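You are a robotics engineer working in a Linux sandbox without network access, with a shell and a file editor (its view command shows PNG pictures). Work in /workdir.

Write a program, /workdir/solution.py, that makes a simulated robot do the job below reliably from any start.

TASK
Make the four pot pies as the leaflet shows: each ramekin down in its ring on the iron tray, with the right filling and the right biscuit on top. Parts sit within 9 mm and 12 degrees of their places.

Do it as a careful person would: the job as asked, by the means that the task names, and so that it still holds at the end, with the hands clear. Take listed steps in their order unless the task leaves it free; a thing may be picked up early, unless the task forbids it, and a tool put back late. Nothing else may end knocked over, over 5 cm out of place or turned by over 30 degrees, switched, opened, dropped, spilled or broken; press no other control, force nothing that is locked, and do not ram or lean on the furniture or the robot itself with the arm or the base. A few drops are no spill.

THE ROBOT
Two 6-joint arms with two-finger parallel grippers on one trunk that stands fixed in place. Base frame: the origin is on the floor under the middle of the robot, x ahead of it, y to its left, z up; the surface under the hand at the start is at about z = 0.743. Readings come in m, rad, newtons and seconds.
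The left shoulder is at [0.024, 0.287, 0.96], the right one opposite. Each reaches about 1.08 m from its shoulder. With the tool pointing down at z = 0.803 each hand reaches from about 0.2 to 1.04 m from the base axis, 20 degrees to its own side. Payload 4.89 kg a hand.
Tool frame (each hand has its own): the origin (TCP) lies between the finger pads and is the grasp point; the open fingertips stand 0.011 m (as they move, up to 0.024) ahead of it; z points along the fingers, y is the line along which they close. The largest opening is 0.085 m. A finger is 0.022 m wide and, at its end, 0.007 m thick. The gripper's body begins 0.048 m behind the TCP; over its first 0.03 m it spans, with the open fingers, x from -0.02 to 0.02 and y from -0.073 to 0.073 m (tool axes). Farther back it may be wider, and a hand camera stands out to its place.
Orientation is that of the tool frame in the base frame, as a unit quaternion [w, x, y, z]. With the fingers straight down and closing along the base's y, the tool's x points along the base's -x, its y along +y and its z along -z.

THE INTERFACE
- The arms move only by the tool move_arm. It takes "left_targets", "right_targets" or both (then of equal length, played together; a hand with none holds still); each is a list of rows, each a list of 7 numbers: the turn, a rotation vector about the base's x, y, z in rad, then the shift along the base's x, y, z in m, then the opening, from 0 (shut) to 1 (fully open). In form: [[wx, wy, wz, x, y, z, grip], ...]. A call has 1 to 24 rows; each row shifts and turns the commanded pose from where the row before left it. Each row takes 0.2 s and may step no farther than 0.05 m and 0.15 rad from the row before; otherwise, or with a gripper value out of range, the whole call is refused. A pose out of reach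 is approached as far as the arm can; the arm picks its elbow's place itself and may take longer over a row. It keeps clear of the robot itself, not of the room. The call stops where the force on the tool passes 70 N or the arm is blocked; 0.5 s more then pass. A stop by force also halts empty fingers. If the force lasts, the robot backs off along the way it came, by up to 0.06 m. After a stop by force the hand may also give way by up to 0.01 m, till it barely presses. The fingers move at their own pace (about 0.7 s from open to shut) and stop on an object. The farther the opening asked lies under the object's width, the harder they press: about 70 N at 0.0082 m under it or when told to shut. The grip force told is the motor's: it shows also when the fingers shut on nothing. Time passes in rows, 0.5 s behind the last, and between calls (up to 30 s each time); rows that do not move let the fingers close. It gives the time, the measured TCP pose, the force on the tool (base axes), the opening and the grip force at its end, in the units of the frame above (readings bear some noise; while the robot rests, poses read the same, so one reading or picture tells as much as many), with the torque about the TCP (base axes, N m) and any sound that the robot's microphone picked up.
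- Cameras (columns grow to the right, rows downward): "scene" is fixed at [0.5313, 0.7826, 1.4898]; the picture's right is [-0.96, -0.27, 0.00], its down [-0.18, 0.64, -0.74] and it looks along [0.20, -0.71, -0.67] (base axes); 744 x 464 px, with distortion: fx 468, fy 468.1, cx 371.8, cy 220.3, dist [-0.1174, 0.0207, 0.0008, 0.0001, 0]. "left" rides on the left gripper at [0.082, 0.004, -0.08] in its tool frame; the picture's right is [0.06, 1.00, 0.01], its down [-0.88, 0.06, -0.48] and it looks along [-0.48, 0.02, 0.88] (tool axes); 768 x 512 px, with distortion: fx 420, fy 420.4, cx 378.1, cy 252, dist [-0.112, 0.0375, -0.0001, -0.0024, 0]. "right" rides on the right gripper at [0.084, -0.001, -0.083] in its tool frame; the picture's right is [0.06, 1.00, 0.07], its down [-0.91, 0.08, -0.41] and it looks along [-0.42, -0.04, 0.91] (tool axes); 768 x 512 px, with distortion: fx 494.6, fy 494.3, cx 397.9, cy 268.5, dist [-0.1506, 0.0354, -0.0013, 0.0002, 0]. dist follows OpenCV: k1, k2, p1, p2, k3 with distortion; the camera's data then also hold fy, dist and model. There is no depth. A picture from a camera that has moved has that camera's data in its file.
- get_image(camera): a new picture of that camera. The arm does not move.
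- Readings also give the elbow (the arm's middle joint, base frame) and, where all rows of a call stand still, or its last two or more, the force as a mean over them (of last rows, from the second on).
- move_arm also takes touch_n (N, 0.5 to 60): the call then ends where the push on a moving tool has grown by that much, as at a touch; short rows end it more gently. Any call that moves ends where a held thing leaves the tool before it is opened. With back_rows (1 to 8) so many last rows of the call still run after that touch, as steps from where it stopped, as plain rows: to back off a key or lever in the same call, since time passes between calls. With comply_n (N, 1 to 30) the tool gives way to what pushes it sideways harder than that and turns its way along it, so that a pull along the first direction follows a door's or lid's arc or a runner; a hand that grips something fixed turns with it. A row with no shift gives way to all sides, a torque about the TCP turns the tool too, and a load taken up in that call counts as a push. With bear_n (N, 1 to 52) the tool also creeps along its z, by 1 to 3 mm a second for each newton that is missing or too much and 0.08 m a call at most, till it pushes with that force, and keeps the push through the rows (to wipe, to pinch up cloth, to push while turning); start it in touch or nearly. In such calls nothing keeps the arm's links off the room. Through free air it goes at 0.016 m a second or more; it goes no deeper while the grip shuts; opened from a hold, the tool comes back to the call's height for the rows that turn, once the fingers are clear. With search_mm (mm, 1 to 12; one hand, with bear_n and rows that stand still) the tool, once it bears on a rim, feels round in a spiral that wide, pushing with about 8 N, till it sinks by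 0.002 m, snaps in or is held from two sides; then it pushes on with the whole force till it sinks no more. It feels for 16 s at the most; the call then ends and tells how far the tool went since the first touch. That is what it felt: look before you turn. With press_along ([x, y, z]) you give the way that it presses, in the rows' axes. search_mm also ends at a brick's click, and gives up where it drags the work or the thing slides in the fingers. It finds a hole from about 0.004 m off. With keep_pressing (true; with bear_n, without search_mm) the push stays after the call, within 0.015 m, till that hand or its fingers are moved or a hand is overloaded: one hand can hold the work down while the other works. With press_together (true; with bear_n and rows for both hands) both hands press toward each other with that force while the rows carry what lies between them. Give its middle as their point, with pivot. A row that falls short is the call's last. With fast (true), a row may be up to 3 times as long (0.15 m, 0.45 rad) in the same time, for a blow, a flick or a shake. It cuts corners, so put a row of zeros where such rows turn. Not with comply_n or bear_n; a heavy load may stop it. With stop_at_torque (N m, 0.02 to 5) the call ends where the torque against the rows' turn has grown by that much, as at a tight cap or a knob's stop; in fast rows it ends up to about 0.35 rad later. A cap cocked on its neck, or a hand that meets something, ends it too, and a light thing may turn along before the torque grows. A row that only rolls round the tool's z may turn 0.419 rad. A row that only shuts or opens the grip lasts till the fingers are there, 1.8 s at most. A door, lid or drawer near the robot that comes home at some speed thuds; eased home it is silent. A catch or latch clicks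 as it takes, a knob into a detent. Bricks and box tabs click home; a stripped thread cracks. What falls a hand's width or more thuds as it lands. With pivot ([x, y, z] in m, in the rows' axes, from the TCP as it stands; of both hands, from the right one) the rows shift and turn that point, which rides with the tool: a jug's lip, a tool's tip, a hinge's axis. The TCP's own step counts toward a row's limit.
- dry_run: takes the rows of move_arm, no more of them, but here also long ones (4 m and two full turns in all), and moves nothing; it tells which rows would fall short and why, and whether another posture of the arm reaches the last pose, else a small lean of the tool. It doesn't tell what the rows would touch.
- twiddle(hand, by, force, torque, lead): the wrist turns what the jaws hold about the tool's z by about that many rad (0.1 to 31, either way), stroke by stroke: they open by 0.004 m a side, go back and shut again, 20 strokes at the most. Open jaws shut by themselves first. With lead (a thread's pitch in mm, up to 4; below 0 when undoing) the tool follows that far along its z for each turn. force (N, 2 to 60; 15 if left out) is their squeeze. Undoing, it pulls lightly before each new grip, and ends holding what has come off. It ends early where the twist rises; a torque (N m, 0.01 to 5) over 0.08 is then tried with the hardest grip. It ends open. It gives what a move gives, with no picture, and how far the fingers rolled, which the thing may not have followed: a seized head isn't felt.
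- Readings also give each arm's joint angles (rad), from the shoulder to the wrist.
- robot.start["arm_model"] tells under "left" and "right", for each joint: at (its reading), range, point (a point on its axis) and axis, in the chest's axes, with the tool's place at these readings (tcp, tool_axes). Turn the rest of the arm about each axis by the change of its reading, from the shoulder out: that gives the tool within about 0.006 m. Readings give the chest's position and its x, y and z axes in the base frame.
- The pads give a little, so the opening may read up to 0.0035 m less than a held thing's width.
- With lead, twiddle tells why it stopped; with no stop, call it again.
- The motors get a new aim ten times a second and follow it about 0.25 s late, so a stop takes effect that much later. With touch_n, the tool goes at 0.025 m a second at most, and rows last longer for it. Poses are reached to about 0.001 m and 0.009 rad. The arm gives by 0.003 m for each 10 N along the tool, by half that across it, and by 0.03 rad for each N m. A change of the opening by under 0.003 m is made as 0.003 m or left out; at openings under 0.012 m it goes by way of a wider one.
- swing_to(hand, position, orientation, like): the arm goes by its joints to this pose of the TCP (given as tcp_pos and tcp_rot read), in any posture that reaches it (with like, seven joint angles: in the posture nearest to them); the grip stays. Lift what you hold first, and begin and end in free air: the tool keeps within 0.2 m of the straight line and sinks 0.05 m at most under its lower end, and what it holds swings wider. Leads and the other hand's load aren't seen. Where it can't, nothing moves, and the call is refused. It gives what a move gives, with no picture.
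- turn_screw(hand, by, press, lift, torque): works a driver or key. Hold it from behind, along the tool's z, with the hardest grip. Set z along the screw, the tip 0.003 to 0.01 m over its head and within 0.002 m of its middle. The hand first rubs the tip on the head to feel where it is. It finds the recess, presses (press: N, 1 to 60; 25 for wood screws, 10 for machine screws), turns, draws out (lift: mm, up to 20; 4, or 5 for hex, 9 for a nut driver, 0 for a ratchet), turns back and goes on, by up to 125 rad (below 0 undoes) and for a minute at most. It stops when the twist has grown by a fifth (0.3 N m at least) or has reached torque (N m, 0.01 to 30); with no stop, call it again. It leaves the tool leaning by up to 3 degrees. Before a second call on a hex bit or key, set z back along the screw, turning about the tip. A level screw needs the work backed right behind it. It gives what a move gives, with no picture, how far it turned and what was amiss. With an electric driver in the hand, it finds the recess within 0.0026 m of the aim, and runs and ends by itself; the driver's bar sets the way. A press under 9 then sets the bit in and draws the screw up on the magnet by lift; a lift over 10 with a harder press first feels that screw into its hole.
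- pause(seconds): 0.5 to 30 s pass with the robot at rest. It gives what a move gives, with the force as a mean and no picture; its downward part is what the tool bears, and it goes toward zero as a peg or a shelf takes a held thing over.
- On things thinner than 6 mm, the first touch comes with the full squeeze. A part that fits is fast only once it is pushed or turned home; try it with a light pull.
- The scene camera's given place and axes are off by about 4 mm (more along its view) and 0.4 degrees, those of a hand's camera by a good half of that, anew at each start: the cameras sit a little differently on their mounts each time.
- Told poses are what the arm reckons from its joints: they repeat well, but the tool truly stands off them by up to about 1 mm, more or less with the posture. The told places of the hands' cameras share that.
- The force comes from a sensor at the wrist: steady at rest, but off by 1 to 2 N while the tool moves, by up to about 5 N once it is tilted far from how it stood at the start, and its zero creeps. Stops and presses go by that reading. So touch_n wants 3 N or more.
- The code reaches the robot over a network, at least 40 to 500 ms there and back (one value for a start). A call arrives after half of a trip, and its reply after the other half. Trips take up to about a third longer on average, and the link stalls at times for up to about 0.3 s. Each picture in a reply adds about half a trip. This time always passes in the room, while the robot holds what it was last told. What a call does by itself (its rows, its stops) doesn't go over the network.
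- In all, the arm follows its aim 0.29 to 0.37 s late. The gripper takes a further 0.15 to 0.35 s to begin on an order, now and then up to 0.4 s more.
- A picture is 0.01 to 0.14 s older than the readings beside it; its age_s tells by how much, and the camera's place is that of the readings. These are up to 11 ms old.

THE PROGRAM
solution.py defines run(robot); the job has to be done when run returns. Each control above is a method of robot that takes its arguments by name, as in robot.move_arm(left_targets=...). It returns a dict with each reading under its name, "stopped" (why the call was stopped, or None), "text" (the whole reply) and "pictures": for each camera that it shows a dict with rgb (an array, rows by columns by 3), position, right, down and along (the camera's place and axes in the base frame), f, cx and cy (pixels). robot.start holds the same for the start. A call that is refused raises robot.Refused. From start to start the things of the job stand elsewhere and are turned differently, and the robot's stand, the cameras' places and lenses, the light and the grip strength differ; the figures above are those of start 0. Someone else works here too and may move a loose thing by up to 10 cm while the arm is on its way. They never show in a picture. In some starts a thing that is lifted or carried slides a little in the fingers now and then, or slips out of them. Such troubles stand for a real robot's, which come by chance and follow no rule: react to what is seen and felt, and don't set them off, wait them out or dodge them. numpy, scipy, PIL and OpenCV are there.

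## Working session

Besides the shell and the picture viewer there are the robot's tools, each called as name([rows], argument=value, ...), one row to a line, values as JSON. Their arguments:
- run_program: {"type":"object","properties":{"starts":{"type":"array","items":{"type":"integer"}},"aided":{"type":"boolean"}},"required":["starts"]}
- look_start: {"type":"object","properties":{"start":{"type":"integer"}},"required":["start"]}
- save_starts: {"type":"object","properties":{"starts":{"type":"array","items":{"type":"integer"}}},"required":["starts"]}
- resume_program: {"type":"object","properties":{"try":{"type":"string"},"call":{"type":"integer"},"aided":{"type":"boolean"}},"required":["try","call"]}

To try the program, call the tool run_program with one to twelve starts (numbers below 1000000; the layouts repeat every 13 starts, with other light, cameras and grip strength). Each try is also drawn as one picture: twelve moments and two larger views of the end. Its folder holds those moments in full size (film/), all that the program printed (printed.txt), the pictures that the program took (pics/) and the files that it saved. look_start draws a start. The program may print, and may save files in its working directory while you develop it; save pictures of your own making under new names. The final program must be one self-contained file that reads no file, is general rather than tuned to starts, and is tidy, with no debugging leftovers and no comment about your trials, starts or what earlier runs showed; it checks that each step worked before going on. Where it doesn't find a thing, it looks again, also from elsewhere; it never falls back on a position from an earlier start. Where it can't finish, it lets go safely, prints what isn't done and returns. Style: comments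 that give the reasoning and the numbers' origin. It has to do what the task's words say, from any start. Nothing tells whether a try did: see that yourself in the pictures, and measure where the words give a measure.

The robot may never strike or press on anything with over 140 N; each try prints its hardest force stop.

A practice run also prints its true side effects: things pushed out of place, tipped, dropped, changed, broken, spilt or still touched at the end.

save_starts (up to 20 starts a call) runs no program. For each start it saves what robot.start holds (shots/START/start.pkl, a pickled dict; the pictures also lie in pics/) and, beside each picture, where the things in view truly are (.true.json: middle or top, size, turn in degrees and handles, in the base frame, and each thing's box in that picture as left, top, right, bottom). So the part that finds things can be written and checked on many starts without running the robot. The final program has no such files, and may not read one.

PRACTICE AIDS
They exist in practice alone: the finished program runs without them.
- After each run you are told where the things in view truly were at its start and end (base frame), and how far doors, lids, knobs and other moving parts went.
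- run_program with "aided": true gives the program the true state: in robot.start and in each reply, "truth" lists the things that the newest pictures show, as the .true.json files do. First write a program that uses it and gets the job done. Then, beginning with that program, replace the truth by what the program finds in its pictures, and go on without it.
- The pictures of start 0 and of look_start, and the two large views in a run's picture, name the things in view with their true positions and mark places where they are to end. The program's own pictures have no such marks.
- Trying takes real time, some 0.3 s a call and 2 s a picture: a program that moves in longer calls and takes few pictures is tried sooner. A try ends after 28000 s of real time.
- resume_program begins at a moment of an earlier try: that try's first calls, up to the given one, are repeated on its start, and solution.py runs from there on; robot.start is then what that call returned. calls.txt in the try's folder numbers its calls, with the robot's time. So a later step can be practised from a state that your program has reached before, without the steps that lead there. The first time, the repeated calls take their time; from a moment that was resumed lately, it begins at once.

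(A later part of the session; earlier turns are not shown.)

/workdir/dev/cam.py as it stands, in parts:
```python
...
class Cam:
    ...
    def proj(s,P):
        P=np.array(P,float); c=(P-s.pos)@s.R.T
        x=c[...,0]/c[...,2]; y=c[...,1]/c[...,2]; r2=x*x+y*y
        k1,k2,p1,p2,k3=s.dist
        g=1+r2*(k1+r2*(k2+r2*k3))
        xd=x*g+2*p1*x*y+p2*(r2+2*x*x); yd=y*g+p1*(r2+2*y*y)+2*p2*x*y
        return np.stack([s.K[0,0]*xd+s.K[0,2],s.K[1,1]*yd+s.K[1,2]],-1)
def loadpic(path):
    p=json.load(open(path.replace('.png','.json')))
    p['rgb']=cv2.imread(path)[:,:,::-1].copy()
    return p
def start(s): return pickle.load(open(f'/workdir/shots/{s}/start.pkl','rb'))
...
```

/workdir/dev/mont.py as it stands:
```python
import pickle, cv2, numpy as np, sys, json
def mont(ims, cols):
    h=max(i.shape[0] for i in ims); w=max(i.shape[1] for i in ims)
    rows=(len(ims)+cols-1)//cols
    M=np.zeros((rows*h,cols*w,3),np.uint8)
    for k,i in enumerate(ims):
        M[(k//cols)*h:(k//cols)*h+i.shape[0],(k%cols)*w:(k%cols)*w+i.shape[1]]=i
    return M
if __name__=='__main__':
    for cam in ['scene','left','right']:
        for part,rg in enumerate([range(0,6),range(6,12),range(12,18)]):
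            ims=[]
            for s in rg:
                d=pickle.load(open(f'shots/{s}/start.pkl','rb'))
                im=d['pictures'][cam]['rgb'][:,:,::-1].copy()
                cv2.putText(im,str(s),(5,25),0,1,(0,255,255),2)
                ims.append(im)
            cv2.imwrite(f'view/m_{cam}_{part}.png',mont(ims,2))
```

View /workdir/view/a.png

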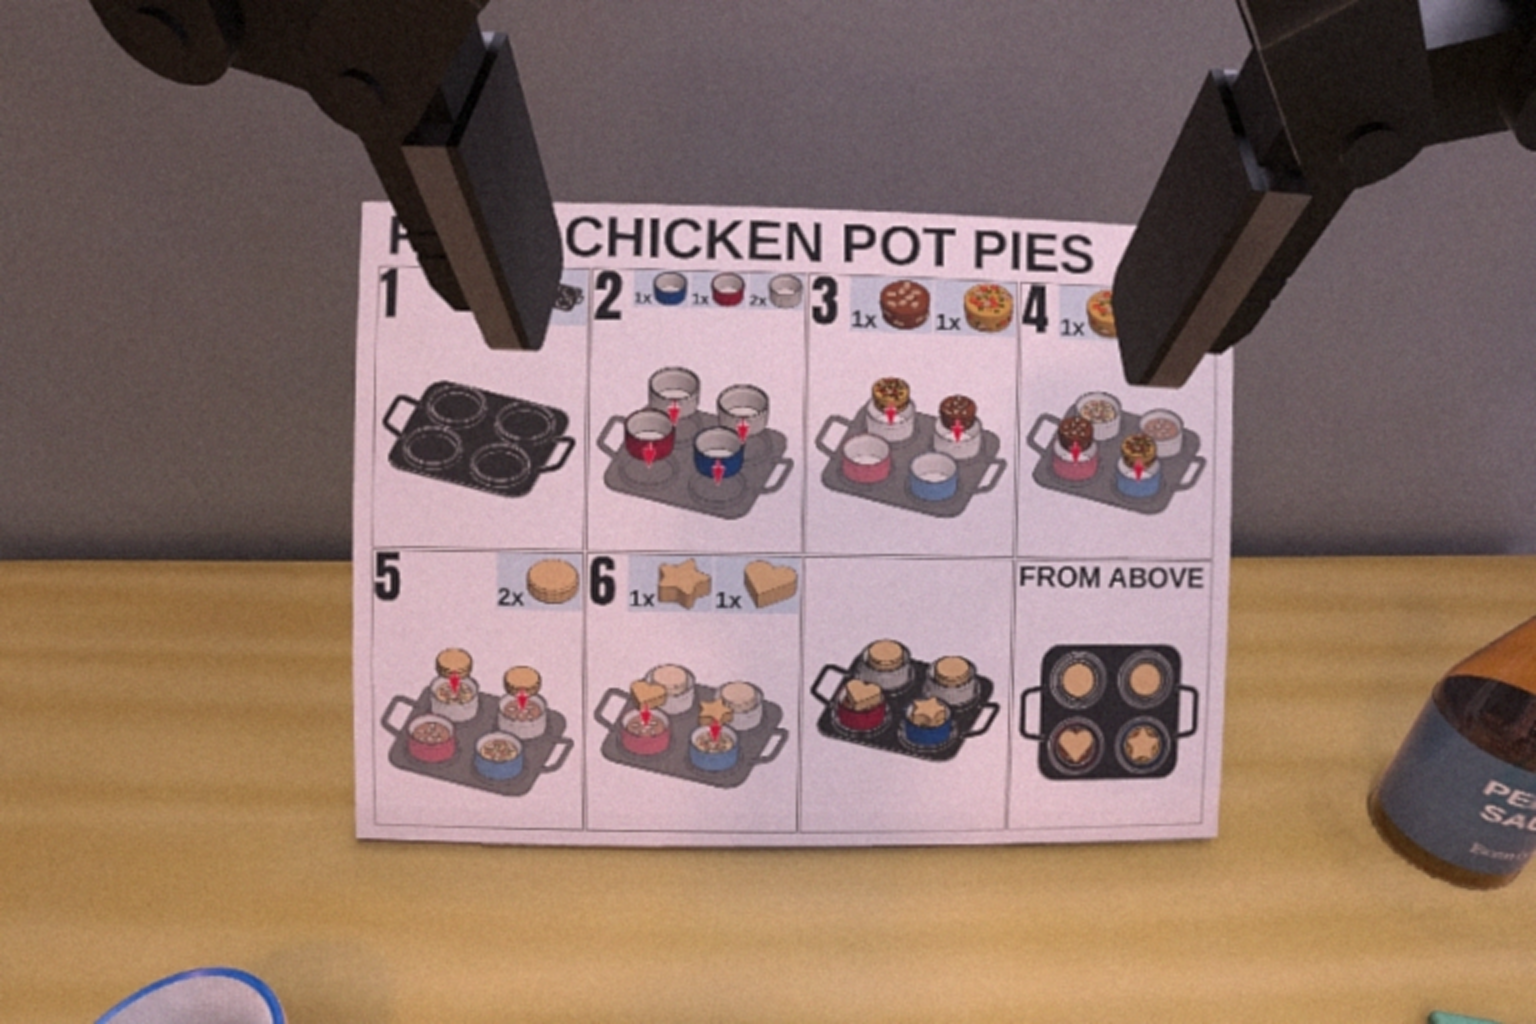

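View /workdir/view/b.png

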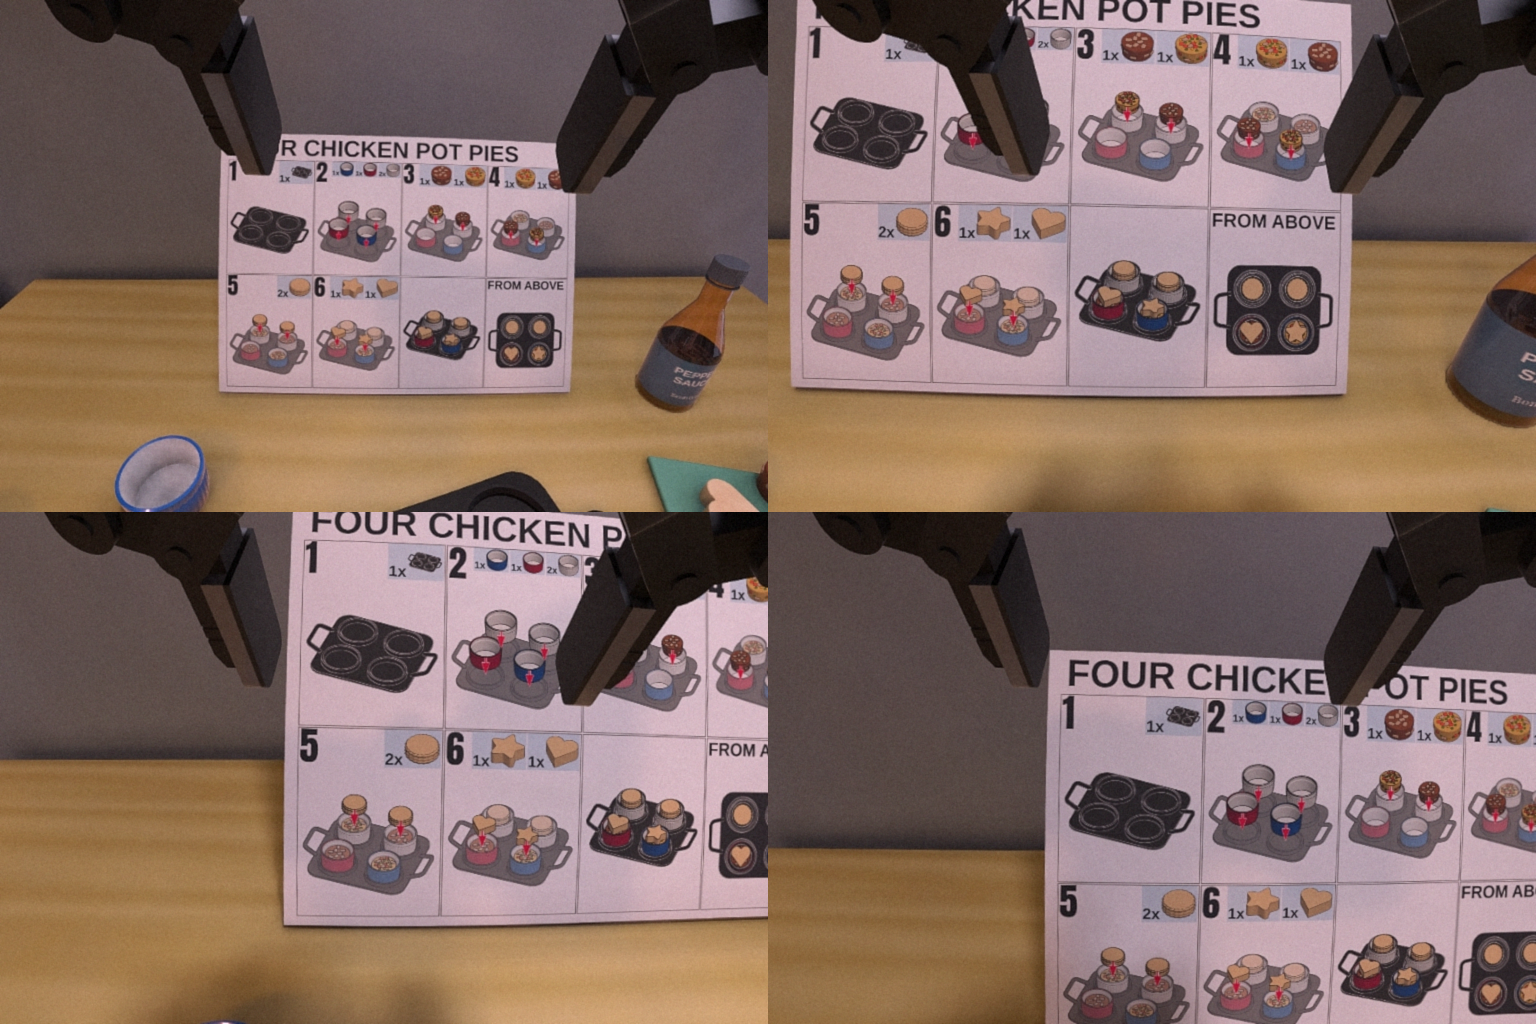

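```bash
cd /workdir; python3 - <<'E'
import cv2,sys
sys.path.insert(0,'dev')
from mont import mont
p='runs/003_start0/pics/'
r=lambda n: cv2.imread(p+n+'.png')
cv2.imwrite('view/b.png',mont([r(n) for n in ['019_left','021_left','024_right','026_right']],2))
E
cat runs/003_start0/pics/026_right.json; python3 - <<'E'
import sys; sys.path.insert(0,'/workdir/dev')
from cam import *
from scipy.spatial.transform import Rotation as Rot
np.set_printoptions(precision=3,suppress=True)
for s in range(20):
    d=start(s)
    o=[]
    for h in ['left','right']:
        p=d['pictures'][h]; q=d[h+'_tcp_rot']; R=Rot.from_quat([*q[1:],q[0]]).as_matrix()
        o+= [R.T@(p['position']-d[h+'_tcp_pos']),R.T@p['along'],p['f'],p['rgb'].shape[:2]]
    print(s,*o,d['pictures']['scene']['rgb'].shape[:2], d['chest position'])
E
```

```text
{"position": [0.8163, -0.2413, 0.934], "right": [-0.0594, 0.9959, -0.0677], "down": [0.9077, 0.082, 0.4114], "along": [0.4153, -0.037, -0.9089], "f": 494.6, "cx": 397.9, "cy": 268.5, "fy": 494.3, "dist": [-0.1506, 0.0354, -0.0013, 0.0002, 0], "model": "radial", "age_s": 0.015}0 [ 0.082  0.003 -0.081] [-0.477  0.024  0.879] 420.0 (512, 768) [ 0.084 -0.001 -0.083] [-0.418 -0.035  0.908] 494.6 (512, 768) (464, 744) [0.0, -0.0001, 0.96]
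1 [ 0.076 -0.002 -0.085] [-0.484 -0.026  0.875] 435.7 (512, 768) [ 0.081 -0.003 -0.081] [-0.379  0.053  0.924] 474.3 (512, 768) (464, 744) [0.0001, -0.0001, 0.9599]
2 [ 0.083  0.004 -0.085] [-0.483 -0.045  0.874] 419.7 (512, 768) [ 0.078 -0.002 -0.082] [-0.496 -0.055  0.867] 474.3 (512, 768) (464, 744) [-0.0001, -0.0, 0.9601]
3 [ 0.08  -0.006 -0.084] [-0.487  0.002  0.873] 434.0 (512, 768) [ 0.075 -0.003 -0.083] [-0.5    0.021  0.866] 454.5 (512, 768) (464, 744) [0.0, 0.0, 0.9599]
4 [ 0.076  0.002 -0.081] [-0.493  0.039  0.869] 446.7 (512, 768) [ 0.073  0.003 -0.081] [-0.489 -0.041  0.871] 402.8 (512, 768) (464, 744) [0.0001, 0.0001, 0.9599]
5 [ 0.082 -0.005 -0.086] [-0.483  0.071  0.873] 422.1 (512, 768) [ 0.074 -0.003 -0.082] [-0.48   0.003  0.877] 476.3 (512, 768) (464, 744) [0.0003, -0.0001, 0.9599]
6 [ 0.075  0.005 -0.083] [-0.376 -0.029  0.926] 496.8 (512, 768) [ 0.082 -0.006 -0.082] [-0.356 -0.021  0.934] 439.3 (512, 768) (464, 744) [-0.0001, -0.0, 0.9601]
7 [ 0.073 -0.002 -0.08 ] [-0.472  0.022  0.881] 474.5 (512, 768) [ 0.08  -0.003 -0.081] [-0.465  0.06   0.883] 460.1 (512, 768) (464, 744) [0.0, -0.0, 0.96]
8 [ 0.08   0.002 -0.084] [-0.382 -0.026  0.924] 475.6 (512, 768) [ 0.08   0.004 -0.082] [-0.487  0.019  0.873] 456.9 (512, 768) (464, 744) [-0.0, -0.0001, 0.9598]
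9 [ 0.081 -0.005 -0.082] [-0.379  0.016  0.925] 472.0 (512, 768) [ 0.076  0.002 -0.084] [-0.385  0.026  0.923] 461.6 (512, 768) (464, 744) [-0.0, 0.0003, 0.9601]
10 [ 0.08   0.003 -0.081] [-0.466 -0.061  0.883] 491.3 (512, 768) [ 0.076  0.006 -0.086] [-0.44  -0.063  0.895] 483.9 (512, 768) (464, 744) [0.0001, -0.0001, 0.9599]
11 [ 0.077 -0.006 -0.086] [-0.383  0.004  0.924] 436.3 (512, 768) [ 0.076 -0.006 -0.086] [-0.41  -0.035  0.911] 457.1 (512, 768) (464, 744) [0.0, -0.0002, 0.9602]
12 [ 0.078 -0.004 -0.082] [-0.495  0.051  0.868] 399.3 (512, 768) [ 0.082  0.003 -0.085] [-0.374 -0.025  0.927] 462.3 (512, 768) (464, 744) [-0.0001, -0.0001, 0.96]
13 [ 0.084 -0.    -0.086] [-0.425  0.062  0.903] 421.5 (512, 768) [ 0.082 -0.001 -0.081] [-0.473  0.012  0.881] 468.9 (512, 768) (464, 744) [-0.0, -0.0002, 0.9602]
14 [ 0.078 -0.    -0.087] [-0.36   0.013  0.933] 493.0 (512, 768) [ 0.081 -0.004 -0.084] [-0.454 -0.037  0.89 ] 472.6 (512, 768) (464, 744) [0.0, -0.0001, 0.9601]
15 [ 0.082 -0.003 -0.085] [-0.432  0.039  0.901] 481.8 (512, 768) [ 0.076 -0.005 -0.083] [-0.49  -0.061  0.87 ] 391.4 (512, 768) (464, 744) [-0.0001, 0.0001, 0.9601]
16 [ 0.075 -0.003 -0.081] [-0.493  0.001  0.87 ] 497.8 (512, 768) [ 0.075 -0.005 -0.084] [-0.487 -0.005  0.873] 472.2 (512, 768) (464, 744) [-0.0001, -0.0, 0.9601]
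17 [ 0.074  0.002 -0.081] [-0.377 -0.046  0.925] 408.9 (512, 768) [ 0.078  0.002 -0.08 ] [-0.398 -0.057  0.916] 468.0 (512, 768) (464, 744) [0.0002, -0.0, 0.96]
18 [ 0.075 -0.004 -0.081] [-0.497 -0.052  0.866] 434.7 (512, 768) [ 0.083 -0.    -0.087] [-0.436  0.058  0.898] 379.4 (512, 768) (464, 744) [0.0, 0.0, 0.9599]
19 [ 0.079 -0.004 -0.083] [-0.467 -0.011  0.884] 486.8 (512, 768) [ 0.076 -0.005 -0.086] [-0.471 -0.01   0.882] 515.4 (512, 768) (464, 744) [-0.0, 0.0002, 0.9598]
```

View /workdir/view/b.png

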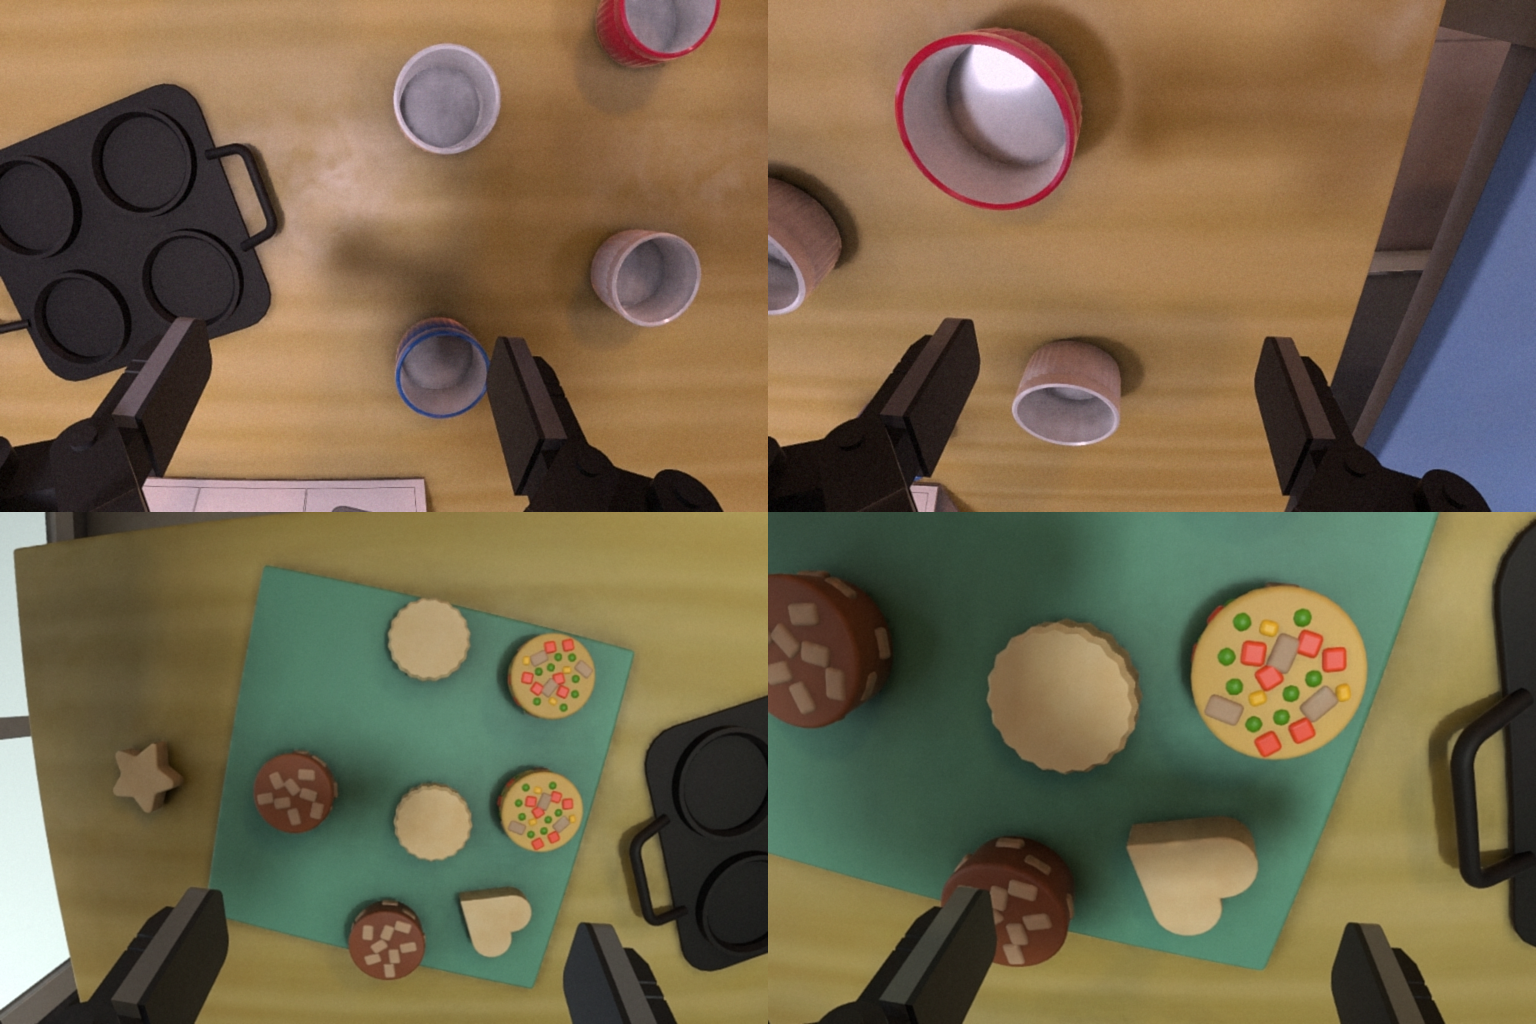

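```bash
cd /workdir/dev; cat >> cam.py <<'E'
def rect(cam,c,z,half,res=0.0005,yaw=0):
    """top view: columns along the yawed x, rows along -y"""
    n=int(round(half/res)); g=np.arange(-n,n+1)*res
    U,V=np.meshgrid(g,-g); cs,sn=np.cos(yaw),np.sin(yaw)
    P=np.stack([c[0]+cs*U-sn*V,c[1]+sn*U+cs*V,np.full_like(U,z)],-1)
    uv=cam.proj(P).astype(np.float32)
    return cv2.remap(cam.rgb,uv[...,0],uv[...,1],cv2.INTER_CUBIC)
def save(name,rgb): cv2.imwrite('/workdir/view/'+name+'.png',np.ascontiguousarray(rgb[...,::-1]) if rgb.ndim==3 else rgb)
E
python3 - <<'E'
from cam import *
c=Cam(loadpic('../runs/003_start0/pics/019_left.png'))
im=rect(c,[0.848,0.003],0.755,0.16,0.0004,np.radians(-68))
im=(255*(im/255.)**0.5).astype(np.uint8)
for k in range(0,801,25):
    cv2.line(im,(k,397),(k,403),(255,0,0),1); cv2.line(im,(397,k),(403,k),(255,0,0),1)
save('a',im)
E
```

```text
(no output)
```

View /workdir/view/a.png

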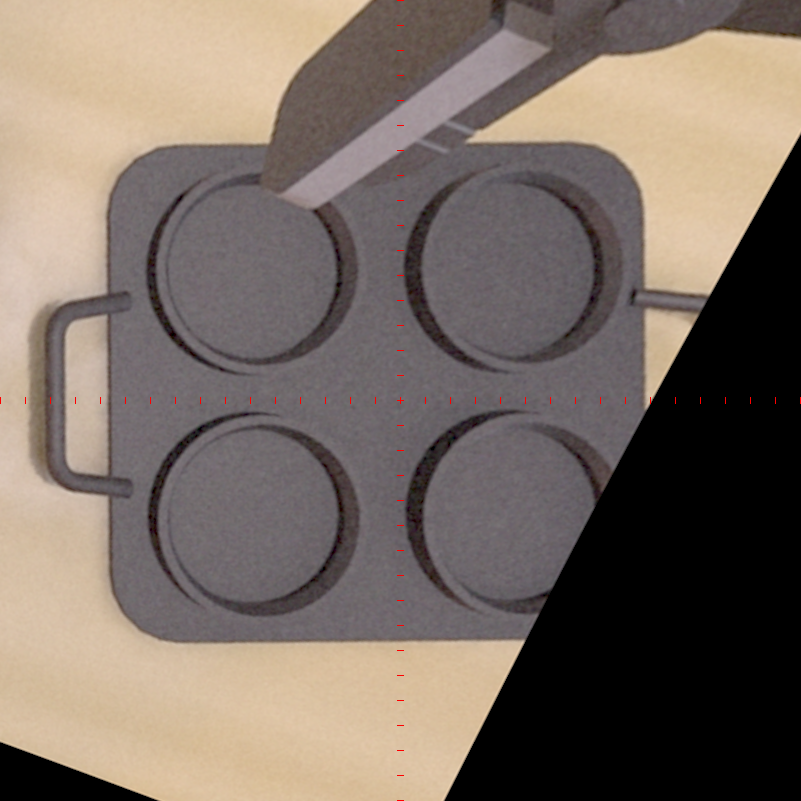

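```bash
cd /workdir; cat > dev/xbase.py <<'E'
import numpy as np, pickle
from scipy.spatial.transform import Rotation as Rot
np.set_printoptions(precision=4,suppress=True,linewidth=200)
rad=np.radians
DOWN=Rot.from_quat([0,1,0,0])
def ori(yaw=0,tilt=0):
    return Rot.from_euler('z',yaw)*Rot.from_euler('y',-tilt)*DOWN
def wrap(a): return (a+np.pi)%(2*np.pi)-np.pi
def reach(name,p,yaw,tilt):
    sg=1 if name=='left' else -1
    R=ori(yaw,tilt).as_matrix(); W=np.array(p)-0.242*R[:,2]-[0.06,0.42*sg,0.96]
    h=np.arctan2(W[1],W[0])+sg*np.arcsin(0.1335/np.hypot(W[0],W[1]))
    n=np.array([-np.sin(h),np.cos(h),0]); a=np.cross(R[:,2],n); a/=np.linalg.norm(a)
    w=W-0.1*a+sg*0.1335*n
    return 0.817-np.linalg.norm(w),h
class Arm:
    def __init__(s,robot,name):
        s.r=robot; s.n=name; s.yaw=0; s.tilt=0; s.upd(robot.start); s.g=1.0
    def upd(s,d):
        s.d=d; s.p=np.array(d[s.n+'_tcp_pos']); q=d[s.n+'_tcp_rot']; s.R=Rot.from_quat([q[1],q[2],q[3],q[0]])
        s.w=d[s.n+'_grip_width']; s.f=np.array(d[s.n+'_force']); s.gf=d[s.n+'_gripper_force']; s.tq=np.array(d[s.n+'_wrist_torque'])
    def go(s,p,yaw=None,tilt=None,step=.045,quiet=False,**kw):
        yaw=s.yaw if yaw is None else yaw; tilt=s.tilt if tilt is None else tilt
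        dp=np.array(p)-s.p
        n=int(max(1,np.ceil(np.linalg.norm(dp)/step),np.ceil(np.hypot(yaw-s.yaw,tilt-s.tilt)/.13)))
        rows=[]; R=s.R
        for i in range(1,n+1):
            Rn=ori(s.yaw+(yaw-s.yaw)*i/n,s.tilt+(tilt-s.tilt)*i/n)
            rows.append([*(Rn*R.inv()).as_rotvec(),*(dp/n),s.g]); R=Rn
        for i in range(0,n,24):
            d=s.r.move_arm(**{s.n+'_targets':rows[i:i+24]},**kw)
            if d['stopped']: break
        s.upd(d); s.yaw=yaw; s.tilt=tilt
        if not quiet or d['stopped'] or np.linalg.norm(s.p-p)>.003: print(s.n,np.array(p),'->',s.p,'rot err',(s.R*ori(yaw,tilt).inv()).as_rotvec(),'F',s.f,s.tq,'w',s.w,s.gf,d['stopped'],s.extra())
        return d
    def extra(s):
        return {k:v for k,v in s.d.items() if not k.startswith(('left','right','chest')) and k not in('text','truth','pictures','stopped')}
    def grip(s,w,rows=1):
        s.g=float(np.clip(w/.085,0,1))
        d=s.r.move_arm(**{s.n+'_targets':[[0]*6+[s.g]]*rows}); s.upd(d)
        print(s.n,'grip',round(w,4),'->',s.w,s.gf,'F',s.f,d['stopped'],s.extra())
    def pic(s,cam=None):
        cam=cam or s.n
        d=s.r.get_image(camera=cam); s.truth=d.get('truth'); return d['pictures'][cam]
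def find(tr,name): return [t for t in tr if t['name']==name]
def show(tr,*names):
    for t in tr:
        if any(n in t['name'] for n in names): print('   T',t['name'],t['centre'],t['yaw'],t['tilt'],t['foot_top_z'])
def tip(w):
    y=0.0376-(0.085-w)/2
    return 0.011+np.sqrt(0.05715**2-y*y)-0.043
E
cat dev/xbase.py > solution.py; cat >> solution.py <<'E'
def run(robot):
    L=Arm(robot,'left'); R=Arm(robot,'right'); T=robot.start['truth']; z0=0.743
    for w in [0.085,0.07,0.055,0.03,0.0]:
        L.go([0.72,0.15,z0+0.035]); L.grip(w)
        L.go([0.72,0.15,z0+0.005],step=0.002,touch_n=4)
    L.go([0.72,0.15,0.9]); L.pic(); L.grip(0.03); L.pic()
    tray=find(T,'iron pie tray')[0]; a=rad(tray['yaw']); ex=np.array([np.cos(a),np.sin(a)]); ey=np.array([-ex[1],ex[0]])
    ring=np.array(tray['centre'][:2])-0.053*ex-0.050*ey
    c=np.array(find(T,'white ramekin')[0]['centre'][:2]); off=np.array([0,0.0355])
    zg=0.784-0.022+0.024
    L.go([*(c+off),0.85]); L.pic(); L.go([*(c+off),zg],touch_n=5); L.grip(0.0); L.pic()
    L.go([*(c+off),zg+0.06]); L.pic(); show(L.truth,'white')
    L.go([*(ring+off),zg+0.06]); L.pic(); show(L.truth,'white')
    L.go([*(ring+off),zg+0.025]); L.go([*(ring+off),zg-0.003],step=0.002,touch_n=4); L.pic(); show(L.truth,'white','tray')
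    L.grip(0.02); L.go([*(ring+off),zg+0.1]); L.pic(); show(L.truth,'white','tray')
    ring=np.array(find(L.truth,'white ramekin')[0]['centre'][:2]); rim=find(L.truth,'white ramekin')[0]['foot_top_z'][1]
    L.grip(0.085); L.go([0.72,0.2,0.95],rad(-80),rad(45)); L.go([0.75,0.22,0.9],rad(-85),rad(60))
    for name,i,wd in [('vegetable filling',0,0.055),('round biscuit',1,0.054)]:
        t=find(T,name)[i]; c=np.array(t['centre'][:2]); top=t['foot_top_z'][1]
        zg=top-0.009+tip(wd)
        R.go([*c,0.88]); R.grip(0.07); R.pic(); R.go([*c,zg],touch_n=5); R.pic()
        for w in [wd+0.004,wd+0.001,wd-0.002]: R.grip(w)
        R.go([*c,0.88]); R.pic(); show(R.truth,name)
        R.go([*ring,0.88]); R.pic(); L.pic()
        R.go([*ring,rim+0.001+tip(wd)],step=0.003,touch_n=4); R.pic(); show(R.truth,name); L.pic()
        R.grip(wd+0.008); R.go([*ring,0.88]); R.pic(); show(R.truth,name,'white'); L.pic()
    R.grip(0.085)
    R.go([0.72,-0.1,0.85]); L.go([0.72,0.22,1.0],rad(-90),rad(62)); L.pic()
    R.go([0.72,-0.1,0.85],rad(90)); L.pic()
    R.go([0.72,-0.1,0.85],rad(-90)); L.pic()
E
```

```text
(no output)
```

run_program(starts=[0], aided=true)

```text
start 0: the program ran to its end; ended at 130 s after 86 calls; force stops 2, the hardest at 103 N; side effects: none; picture: runs/004_start0/film.png
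truly, at the start (base frame, m): iron pie tray middle [0.848, 0.003, 0.754], turned -68.0 degrees; white ramekin middle [0.724, 0.264, 0.764], turned -20.0 degrees; white ramekin middle [0.843, 0.44, 0.764], turned -124.0 degrees; red ramekin middle [0.644, 0.417, 0.764], turned -72.0 degrees; blue ramekin middle [0.928, 0.28, 0.764], turned -74.0 degrees; vegetable filling middle [0.759, -0.216, 0.765], turned 69.0 degrees; gravy filling middle [0.85, -0.381, 0.765], turned 179.0 degrees; gravy filling middle [0.956, -0.309, 0.765], turned -94.0 degrees; vegetable filling middle [0.848, -0.212, 0.765], turned -95.0 degrees; round biscuit middle [0.865, -0.284, 0.76], turned -43.0 degrees; round biscuit middle [0.741, -0.297, 0.76], turned 149.0 degrees; heart biscuit middle [0.932, -0.237, 0.76], turned -29.0 degrees; star biscuit middle [0.849, -0.501, 0.752], turned 67.0 degrees; pastry board middle [0.846, -0.304, 0.747], turned -98.0 degrees
truly, at the end (base frame, m): iron pie tray middle [0.848, 0.003, 0.754], turned -68.0 degrees; white ramekin middle [0.843, 0.44, 0.764], turned -124.0 degrees; red ramekin middle [0.644, 0.417, 0.764], turned -72.0 degrees; gravy filling middle [0.85, -0.381, 0.765], turned 179.0 degrees; gravy filling middle [0.956, -0.309, 0.765], turned -94.0 degrees; vegetable filling middle [0.848, -0.212, 0.765], turned -95.0 degrees; round biscuit middle [0.865, -0.284, 0.76], turned -43.0 degrees; heart biscuit middle [0.932, -0.237, 0.76], turned -29.0 degrees; star biscuit middle [0.849, -0.501, 0.752], turned 67.0 degrees; pastry board middle [0.846, -0.304, 0.747], turned -98.0 degrees; hot sauce bottle middle [1.095, -0.259, 0.839], turned -95.0 degrees
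 -0.284, 0.76] -43.0 0 [0.751, 0.77]
   T round biscuit [0.741, -0.297, 0.859] 149.0 0 [0.85, 0.868]
right [0.668 0.257 0.88 ] -> [0.6673 0.257  0.8805] rot err [ 0.002 -0.006  0.002] F [-0.3 -0.1 -0.2] [ 0.   -0.04  0.02] w 0.0536 8.4 None {'time_s': 103.8, 'stops so far': '2, the hardest at 103 N'}
right [0.668  0.257  0.8057] -> [0.6687 0.257  0.8272] rot err [ 0.002  0.    -0.006] F [-0.6  0.2  0.5] [-0.03 -0.09  0.  ] w 0.0536 9.2 stopped in row 20 (right hand): the force on the tool changed by as much as was asked (hand on the other arm); the commanded pose now lies on the row's line, as far along as the tool got {'time_s': 109.3, 'stops so far': '2, the hardest at 103 N', 'stopped in row 20 (right hand)': "the force on the tool changed by as much as was asked (hand on the other arm); the commanded pose now lies on the row's line, as far along as the tool got"}
   T round biscuit [0.865, -0.284, 0.76] -43.0 0 [0.751, 0.77]
   T round biscuit [0.669, 0.257, 0.806] 148.0 0 [0.797, 0.815]
right grip 0.062 -> 0.0619 0.1 F [-0.6  0.2  0.8] None {'time_s': 111.4, 'stops so far': '2, the hardest at 103 N'}
right [0.668 0.257 0.88 ] -> [0.667  0.2571 0.8799] rot err [0.002 0.    0.002] F [-0.5  0.  -0.1] [ 0.   -0.07  0.01] w 0.0619 0.1 None {'time_s': 112.7, 'stops so far': '2, the hardest at 103 N'}
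   T white ramekin [0.667, 0.258, 0.764] -20.0 0 [0.743, 0.784]
   T white ramekin [0.843, 0.44, 0.764] -124.0 0 [0.743, 0.784]
   T round biscuit [0.865, -0.284, 0.76] -43.0 0 [0.751, 0.77]
   T round biscuit [0.669, 0.257, 0.757] 150.0 0 [0.748, 0.766]
right grip 0.085 -> 0.085 0.1 F [-0.4  0.2 -0.1] None {'time_s': 115.0, 'stops so far': '2, the hardest at 103 N'}
right [ 0.72 -0.1   0.85] -> [ 0.7206 -0.101   0.8507] rot err [0.002 0.002 0.   ] F [-1.   0.4  0.6] [-0.06 -0.14  0.01] w 0.085 0.0 None {'time_s': 117.7, 'stops so far': '2, the hardest at 103 N'}
left [0.72 0.22 1.  ] -> [0.7325 0.2715 0.9995] rot err [-0.0208 -0.0537 -0.0948] F [ 2.8 -0.6 -1.5] [-0.09  0.22 -0.28] w 0.0853 0.2 None {'time_s': 119.1, 'stops so far': '2, the hardest at 103 N'}
right [ 0.72 -0.1   0.85] -> [ 0.7205 -0.0996  0.8486] rot err [ 0.0014 -0.0042 -0.0028] F [-0.2  0.6  0.3] [-0.08 -0.02  0.01] w 0.085 0.1 None {'time_s': 122.9, 'stops so far': '2, the hardest at 103 N'}
right [ 0.72 -0.1   0.85] -> [ 0.7206 -0.0993  0.8513] rot err [0.     0.     0.0014] F [-0.4  0.4 -0.1] [-0.06 -0.03  0.01] w 0.085 0.0 None {'time_s': 129.9, 'stops so far': '2, the hardest at 103 N'}
```

```bash
cd /workdir; sed -e "s/rot err \[[^]]*\]//" -e "s/{'time_s': \([0-9.]*\).*/t=\1/" runs/004_start0/printed.txt | cut -c1-260 | head -70; ls runs/004_start0/pics/*.png | xargs -n1 basename | tr '\n' ' '
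```

```text
left [0.72  0.15  0.778] -> [0.7197 0.1493 0.778 ]  F [ 0.  -0.5  0.6] [0.06 0.02 0.  ] w 0.0853 0.1 None t=2.3
left grip 0.085 -> 0.0853 0.0 F [0.4 0.1 0.1] None t=3.4
left [0.72  0.15  0.748] -> [0.7203 0.1495 0.7533]  F [-0.1  0.1  1. ] [-0.04  0.    0.01] w 0.0853 0.1 stopped in row 15 (left hand): the force on the tool changed by as much as was asked; the commanded pose now lies on the row's line, as far along as the too
left [0.72  0.15  0.778] -> [0.7199 0.151  0.7782]  F [ 0.2  0.  -0.2] [-0.01  0.02 -0.01] w 0.0853 0.1 None t=8.1
left grip 0.07 -> 0.0706 0.1 F [0.2 0.  0. ] None t=9.5
left [0.72  0.15  0.748] -> [0.7202 0.1496 0.759 ]  F [ 0.2 -0.3  0.9] [0.01 0.01 0.01] w 0.0706 0.0 stopped in row 12 (left hand): the force on the tool changed by as much as was asked; the commanded pose now lies on the row's line, as far along as the tool g
left [0.72  0.15  0.778] -> [0.7201 0.1496 0.7782]  F [0.3 0.1 0. ] [-0.02  0.04  0.  ] w 0.0706 0.0 None t=13.8
left grip 0.055 -> 0.0551 0.1 F [0.3 0.1 0. ] None t=15.2
left [0.72  0.15  0.748] -> [0.7199 0.1498 0.7628]  F [-0.1  0.   0.9] [0.01 0.   0.01] w 0.0551 0.4 stopped in row 10 (left hand): the force on the tool changed by as much as was asked; the commanded pose now lies on the row's line, as far along as the tool g
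left [0.72  0.15  0.778] -> [0.7198 0.1498 0.7779]  F [-0.3  0.2 -0.1] [-0.03 -0.03  0.01] w 0.0551 0.0 None t=18.9
left grip 0.03 -> 0.0302 0.1 F [0.  0.  0.2] None t=20.4
left [0.72  0.15  0.748] -> [0.7197 0.1496 0.7664]  F [0.  0.1 1.3] [0.   0.06 0.02] w 0.0302 0.0 stopped in row 9 (left hand): the force on the tool changed by as much as was asked; the commanded pose now lies on the row's line, as far along as the tool got t
left [0.72  0.15  0.778] -> [0.7202 0.1502 0.7775]  F [ 0.4 -0.2 -0.6] [ 0.02  0.05 -0.01] w 0.0302 0.1 None t=23.8
left grip 0.0 -> 0.0 51.2 F [ 0.2  0.  -0.1] None t=25.4
left [0.72  0.15  0.748] -> [0.7198 0.15   0.7666]  F [-0.2  0.1  1. ] [-0.02 -0.01  0.01] w 0.0 51.4 stopped in row 8 (left hand): the force on the tool changed by as much as was asked; the commanded pose now lies on the row's line, as far along as the tool g
left [0.72 0.15 0.9 ] -> [0.7202 0.1506 0.9003]  F [ 0.1  0.1 -0.4] [-0.02  0.01  0.01] w 0.0 50.8 None t=29.2
left grip 0.03 -> 0.0299 0.1 F [ 0.2 -0.2  0.2] None t=31.2
left [0.724  0.2995 0.85  ] -> [0.7245 0.2999 0.8502]  F [ 0.1 -0.1  0.4] [0.   0.02 0.  ] w 0.0299 0.0 None t=33.2
left [0.724  0.2995 0.786 ] -> [0.7242 0.2991 0.786 ]  F [0.3 0.2 0.7] [-0.02  0.04  0.02] w 0.0299 0.1 None t=36.9
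left grip 0.0 -> 0.0 55.6 F [0.6 0.  0.4] None t=38.5
left [0.724  0.2995 0.846 ] -> [0.7234 0.2999 0.8459]  F [ 0.5 -0.1 -0.2] [ 0.02  0.07 -0.01] w 0.0 56.0 None t=40.1
   T white ramekin [0.668, 0.257, 0.764] -20.0 0 [0.743, 0.784]
   T white ramekin [0.843, 0.44, 0.764] -124.0 0 [0.743, 0.784]
left [0.7818 0.0689 0.846 ] -> [0.782  0.0681 0.846 ]  F [ 0.2  0.5 -0.3] [-0.08  0.03  0.01] w 0.0 56.4 None t=42.5
   T white ramekin [0.668, 0.257, 0.764] -20.0 0 [0.743, 0.784]
   T white ramekin [0.843, 0.44, 0.764] -124.0 0 [0.743, 0.784]
left [0.7818 0.0689 0.811 ] -> [0.7821 0.0692 0.812 ]  F [ 0.3 -0.1  0.2] [0.01 0.06 0.  ] w 0.0 55.9 None t=43.9
left [0.7818 0.0689 0.783 ] -> [0.7819 0.0693 0.7819]  F [0.5 0.2 0.3] [-0.03  0.06  0.01] w 0.0 55.9 None t=47.8
   T iron pie tray [0.848, 0.003, 0.754] -68.0 0 [0.741, 0.767]
   T white ramekin [0.668, 0.257, 0.764] -20.0 0 [0.743, 0.784]
   T white ramekin [0.843, 0.44, 0.764] -124.0 0 [0.743, 0.784]
left grip 0.02 -> 0.0202 0.0 F [0.4 0.1 0.1] None t=49.5
left [0.7818 0.0689 0.886 ] -> [0.7809 0.0692 0.8851]  F [ 0.4  0.2 -0.1] [-0.02  0.05  0.01] w 0.0202 0.0 None t=50.9
   T iron pie tray [0.848, 0.003, 0.754] -68.0 0 [0.741, 0.767]
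   T white ramekin [0.668, 0.257, 0.764] -20.0 0 [0.743, 0.784]
   T white ramekin [0.843, 0.44, 0.764] -124.0 0 [0.743, 0.784]
left grip 0.085 -> 0.0853 0.2 F [0.  0.2 0.2] None t=53.1
left [0.72 0.2  0.95] -> [0.7204 0.2001 0.9505]  F [ 1.7 -0.1 -1. ] [-0.07  0.17 -0.11] w 0.0853 0.0 None t=56.5
left [0.75 0.22 0.9 ] -> [0.7507 0.2208 0.9006]  F [ 3.1 -0.2 -1.4] [-0.11  0.24 -0.29] w 0.0853 0.1 None t=58.1
right [ 0.759 -0.216  0.88 ] -> [ 0.7585 -0.2152  0.8803]  F [-0.9 -0.2  0.2] [ 0.02 -0.14  0.  ] w 0.0853 0.1 None t=60.1
right grip 0.07 -> 0.0706 0.0 F [-0.3  0.3  0. ] None t=61.5
right [ 0.759  -0.216   0.7895] -> [ 0.7587 -0.216   0.7892]  F [ 0.  -0.3  0.8] [ 0.05 -0.02  0.02] w 0.0706 0.0 None t=66.4
right grip 0.059 -> 0.059 0.0 F [-0.1 -0.4  0.5] None t=68.0
right grip 0.056 -> 0.0565 0.1 F [ 0.  -0.3  0.8] None t=69.5
right grip 0.053 -> 0.0536 0.3 F [-0.1 -0.2  1.4] None t=71.1
right [ 0.759 -0.216  0.88 ] -> [ 0.7588 -0.2161  0.8796]  F [ 0.1  0.4 -1. ] [-0.04  0.01  0.02] w 0.0533 0.3 None t=72.5
   T vegetable filling [0.758, -0.217, 0.855] 69.0 0 [0.841, 0.868]
   T vegetable filling [0.848, -0.212, 0.765] -95.0 0 [0.751, 0.778]
right [0.668 0.257 0.88 ] -> [0.6814 0.2072 0.8882]  F [-5.6  0.  -1. ] [-0.07 -0.29  0.24] w 0.0533 0.3 stopped in row 11 (left hand): the force on the tool passed its limit at 103 N (the readings are from after the stop) (hand on the other arm); the commande
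right [0.668  0.257  0.8055] -> [0.682  0.2092 0.8892]  F [-0.4  0.4  0.1] [-0.06 -0.04  0.01] w 0.0533 0.0 stopped in row 2 (right hand): the force on the tool changed by as much as was asked (hand on the other arm); the commanded pose now lies on the row's l
   T vegetable filling [0.752, 0.185, 0.757] -1.0 180 [0.743, 0.77]
   T vegetable filling [0.848, -0.212, 0.765] -95.0 0 [0.751, 0.778]
right grip 0.063 -> 0.0626 0.0 F [-1.5 -1.9 -0.6] None t=79.8
right [0.668 0.257 0.88 ] -> [0.6935 0.2403 0.8907]  F [-2.8 -2.5  3.6] [ 0.21 -0.04  0.18] w 0.0634 0.0 stopped in row 2 (right hand): the force on the tool passed its limit at 76 N (the readings are from after the stop) (hand on the other arm); the commanded
   T white ramekin [0.668, 0.257, 0.764] -20.0 0 [0.743, 0.784]
   T white ramekin [0.843, 0.44, 0.764] -124.0 0 [0.743, 0.784]
   T vegetable filling [0.752, 0.185, 0.757] -1.0 180 [0.743, 0.77]
   T vegetable filling [0.848, -0.212, 0.765] -95.0 0 [0.751, 0.778]
right [ 0.741 -0.297  0.88 ] -> [ 0.7403 -0.298   0.879 ]  F [-0.3  0.1  0.2] [-0.01 -0.04  0.02] w 0.0637 0.2 None t=86.0
right grip 0.07 -> 0.0709 0.1 F [-0.4  0.2  0.1] None t=88.2
right [ 0.741  -0.297   0.7817] -> [ 0.7411 -0.2967  0.7811]  F [-0.3  0.4  0.9] [-0.04 -0.04  0.02] w 0.0709 0.1 None t=93.3
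right grip 0.058 -> 0.0576 0.0 F [-0.5  0.3  0.4] None t=95.0
right grip 0.055 -> 0.0547 0.0 F [-0.8  0.4  0.4] None t=96.7
right grip 0.052 -> 0.0536 8.8 F [-0.2  0.5  0.4] None t=98.3
right [ 0.741 -0.297  0.88 ] -> [ 0.7407 -0.2968  0.8799]  F [-0.5  0.3 -0.8] [-0.03 -0.09  0.  ] w 0.0536 9.0 None t=99.7
   T round biscuit [0.865, -0.284, 0.76] -43.0 0 [0.751, 0.77]
   T round biscuit [0.741, -0.297, 0.859] 149.0 0 [0.85, 0.868]
right [0.668 0.257 0.88 ] -> [0.6673 0.257  0.8805]  F [-0.3 -0.1 -0.2] [ 0.   -0.04  0.02] w 0.0536 8.4 None t=103.8
right [0.668  0.257  0.8057] -> [0.6687 0.257  0.8272]  F [-0.6  0.2  0.5] [-0.03 -0.09  0.  ] w 0.0536 9.2 stopped in row 20 (right hand): the force on the tool changed by as much as was asked (hand on the other arm); the commanded pose now lies on the row's 
   T round biscuit [0.865, -0.284, 0.76] -43.0 0 [0.751, 0.77]
000_left.png 000_right.png 000_scene.png 022_left.png 024_left.png 026_left.png 030_left.png 032_left.png 035_left.png 039_left.png 042_left.png 050_right.png 053_right.png 059_right.png 061_right.png 062_left.png 065_right.png 066_left.png 069_right.png 070_left.png 074_right.png 077_right.png 083_right.png 086_right.png 087_left.png 090_right.png 091_left.png 094_right.png 095_left.png 100_left.png 102_left.png 106_left.png 
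```

```bash
cd /workdir; python3 - <<'E'
import cv2,sys,numpy as np
sys.path.insert(0,'dev')
from mont import mont
p='runs/004_start0/pics/'
r=lambda n: (255*(cv2.imread(p+n+'.png')/255.)**0.7).astype(np.uint8)
cv2.imwrite('view/b.png',mont([cv2.rotate(r(n),cv2.ROTATE_180) for n in ['100_left','102_left','106_left']]+[r(n) for n in ['059_right','086_right','094_right']],2))
E
```

```text
(no output)
```

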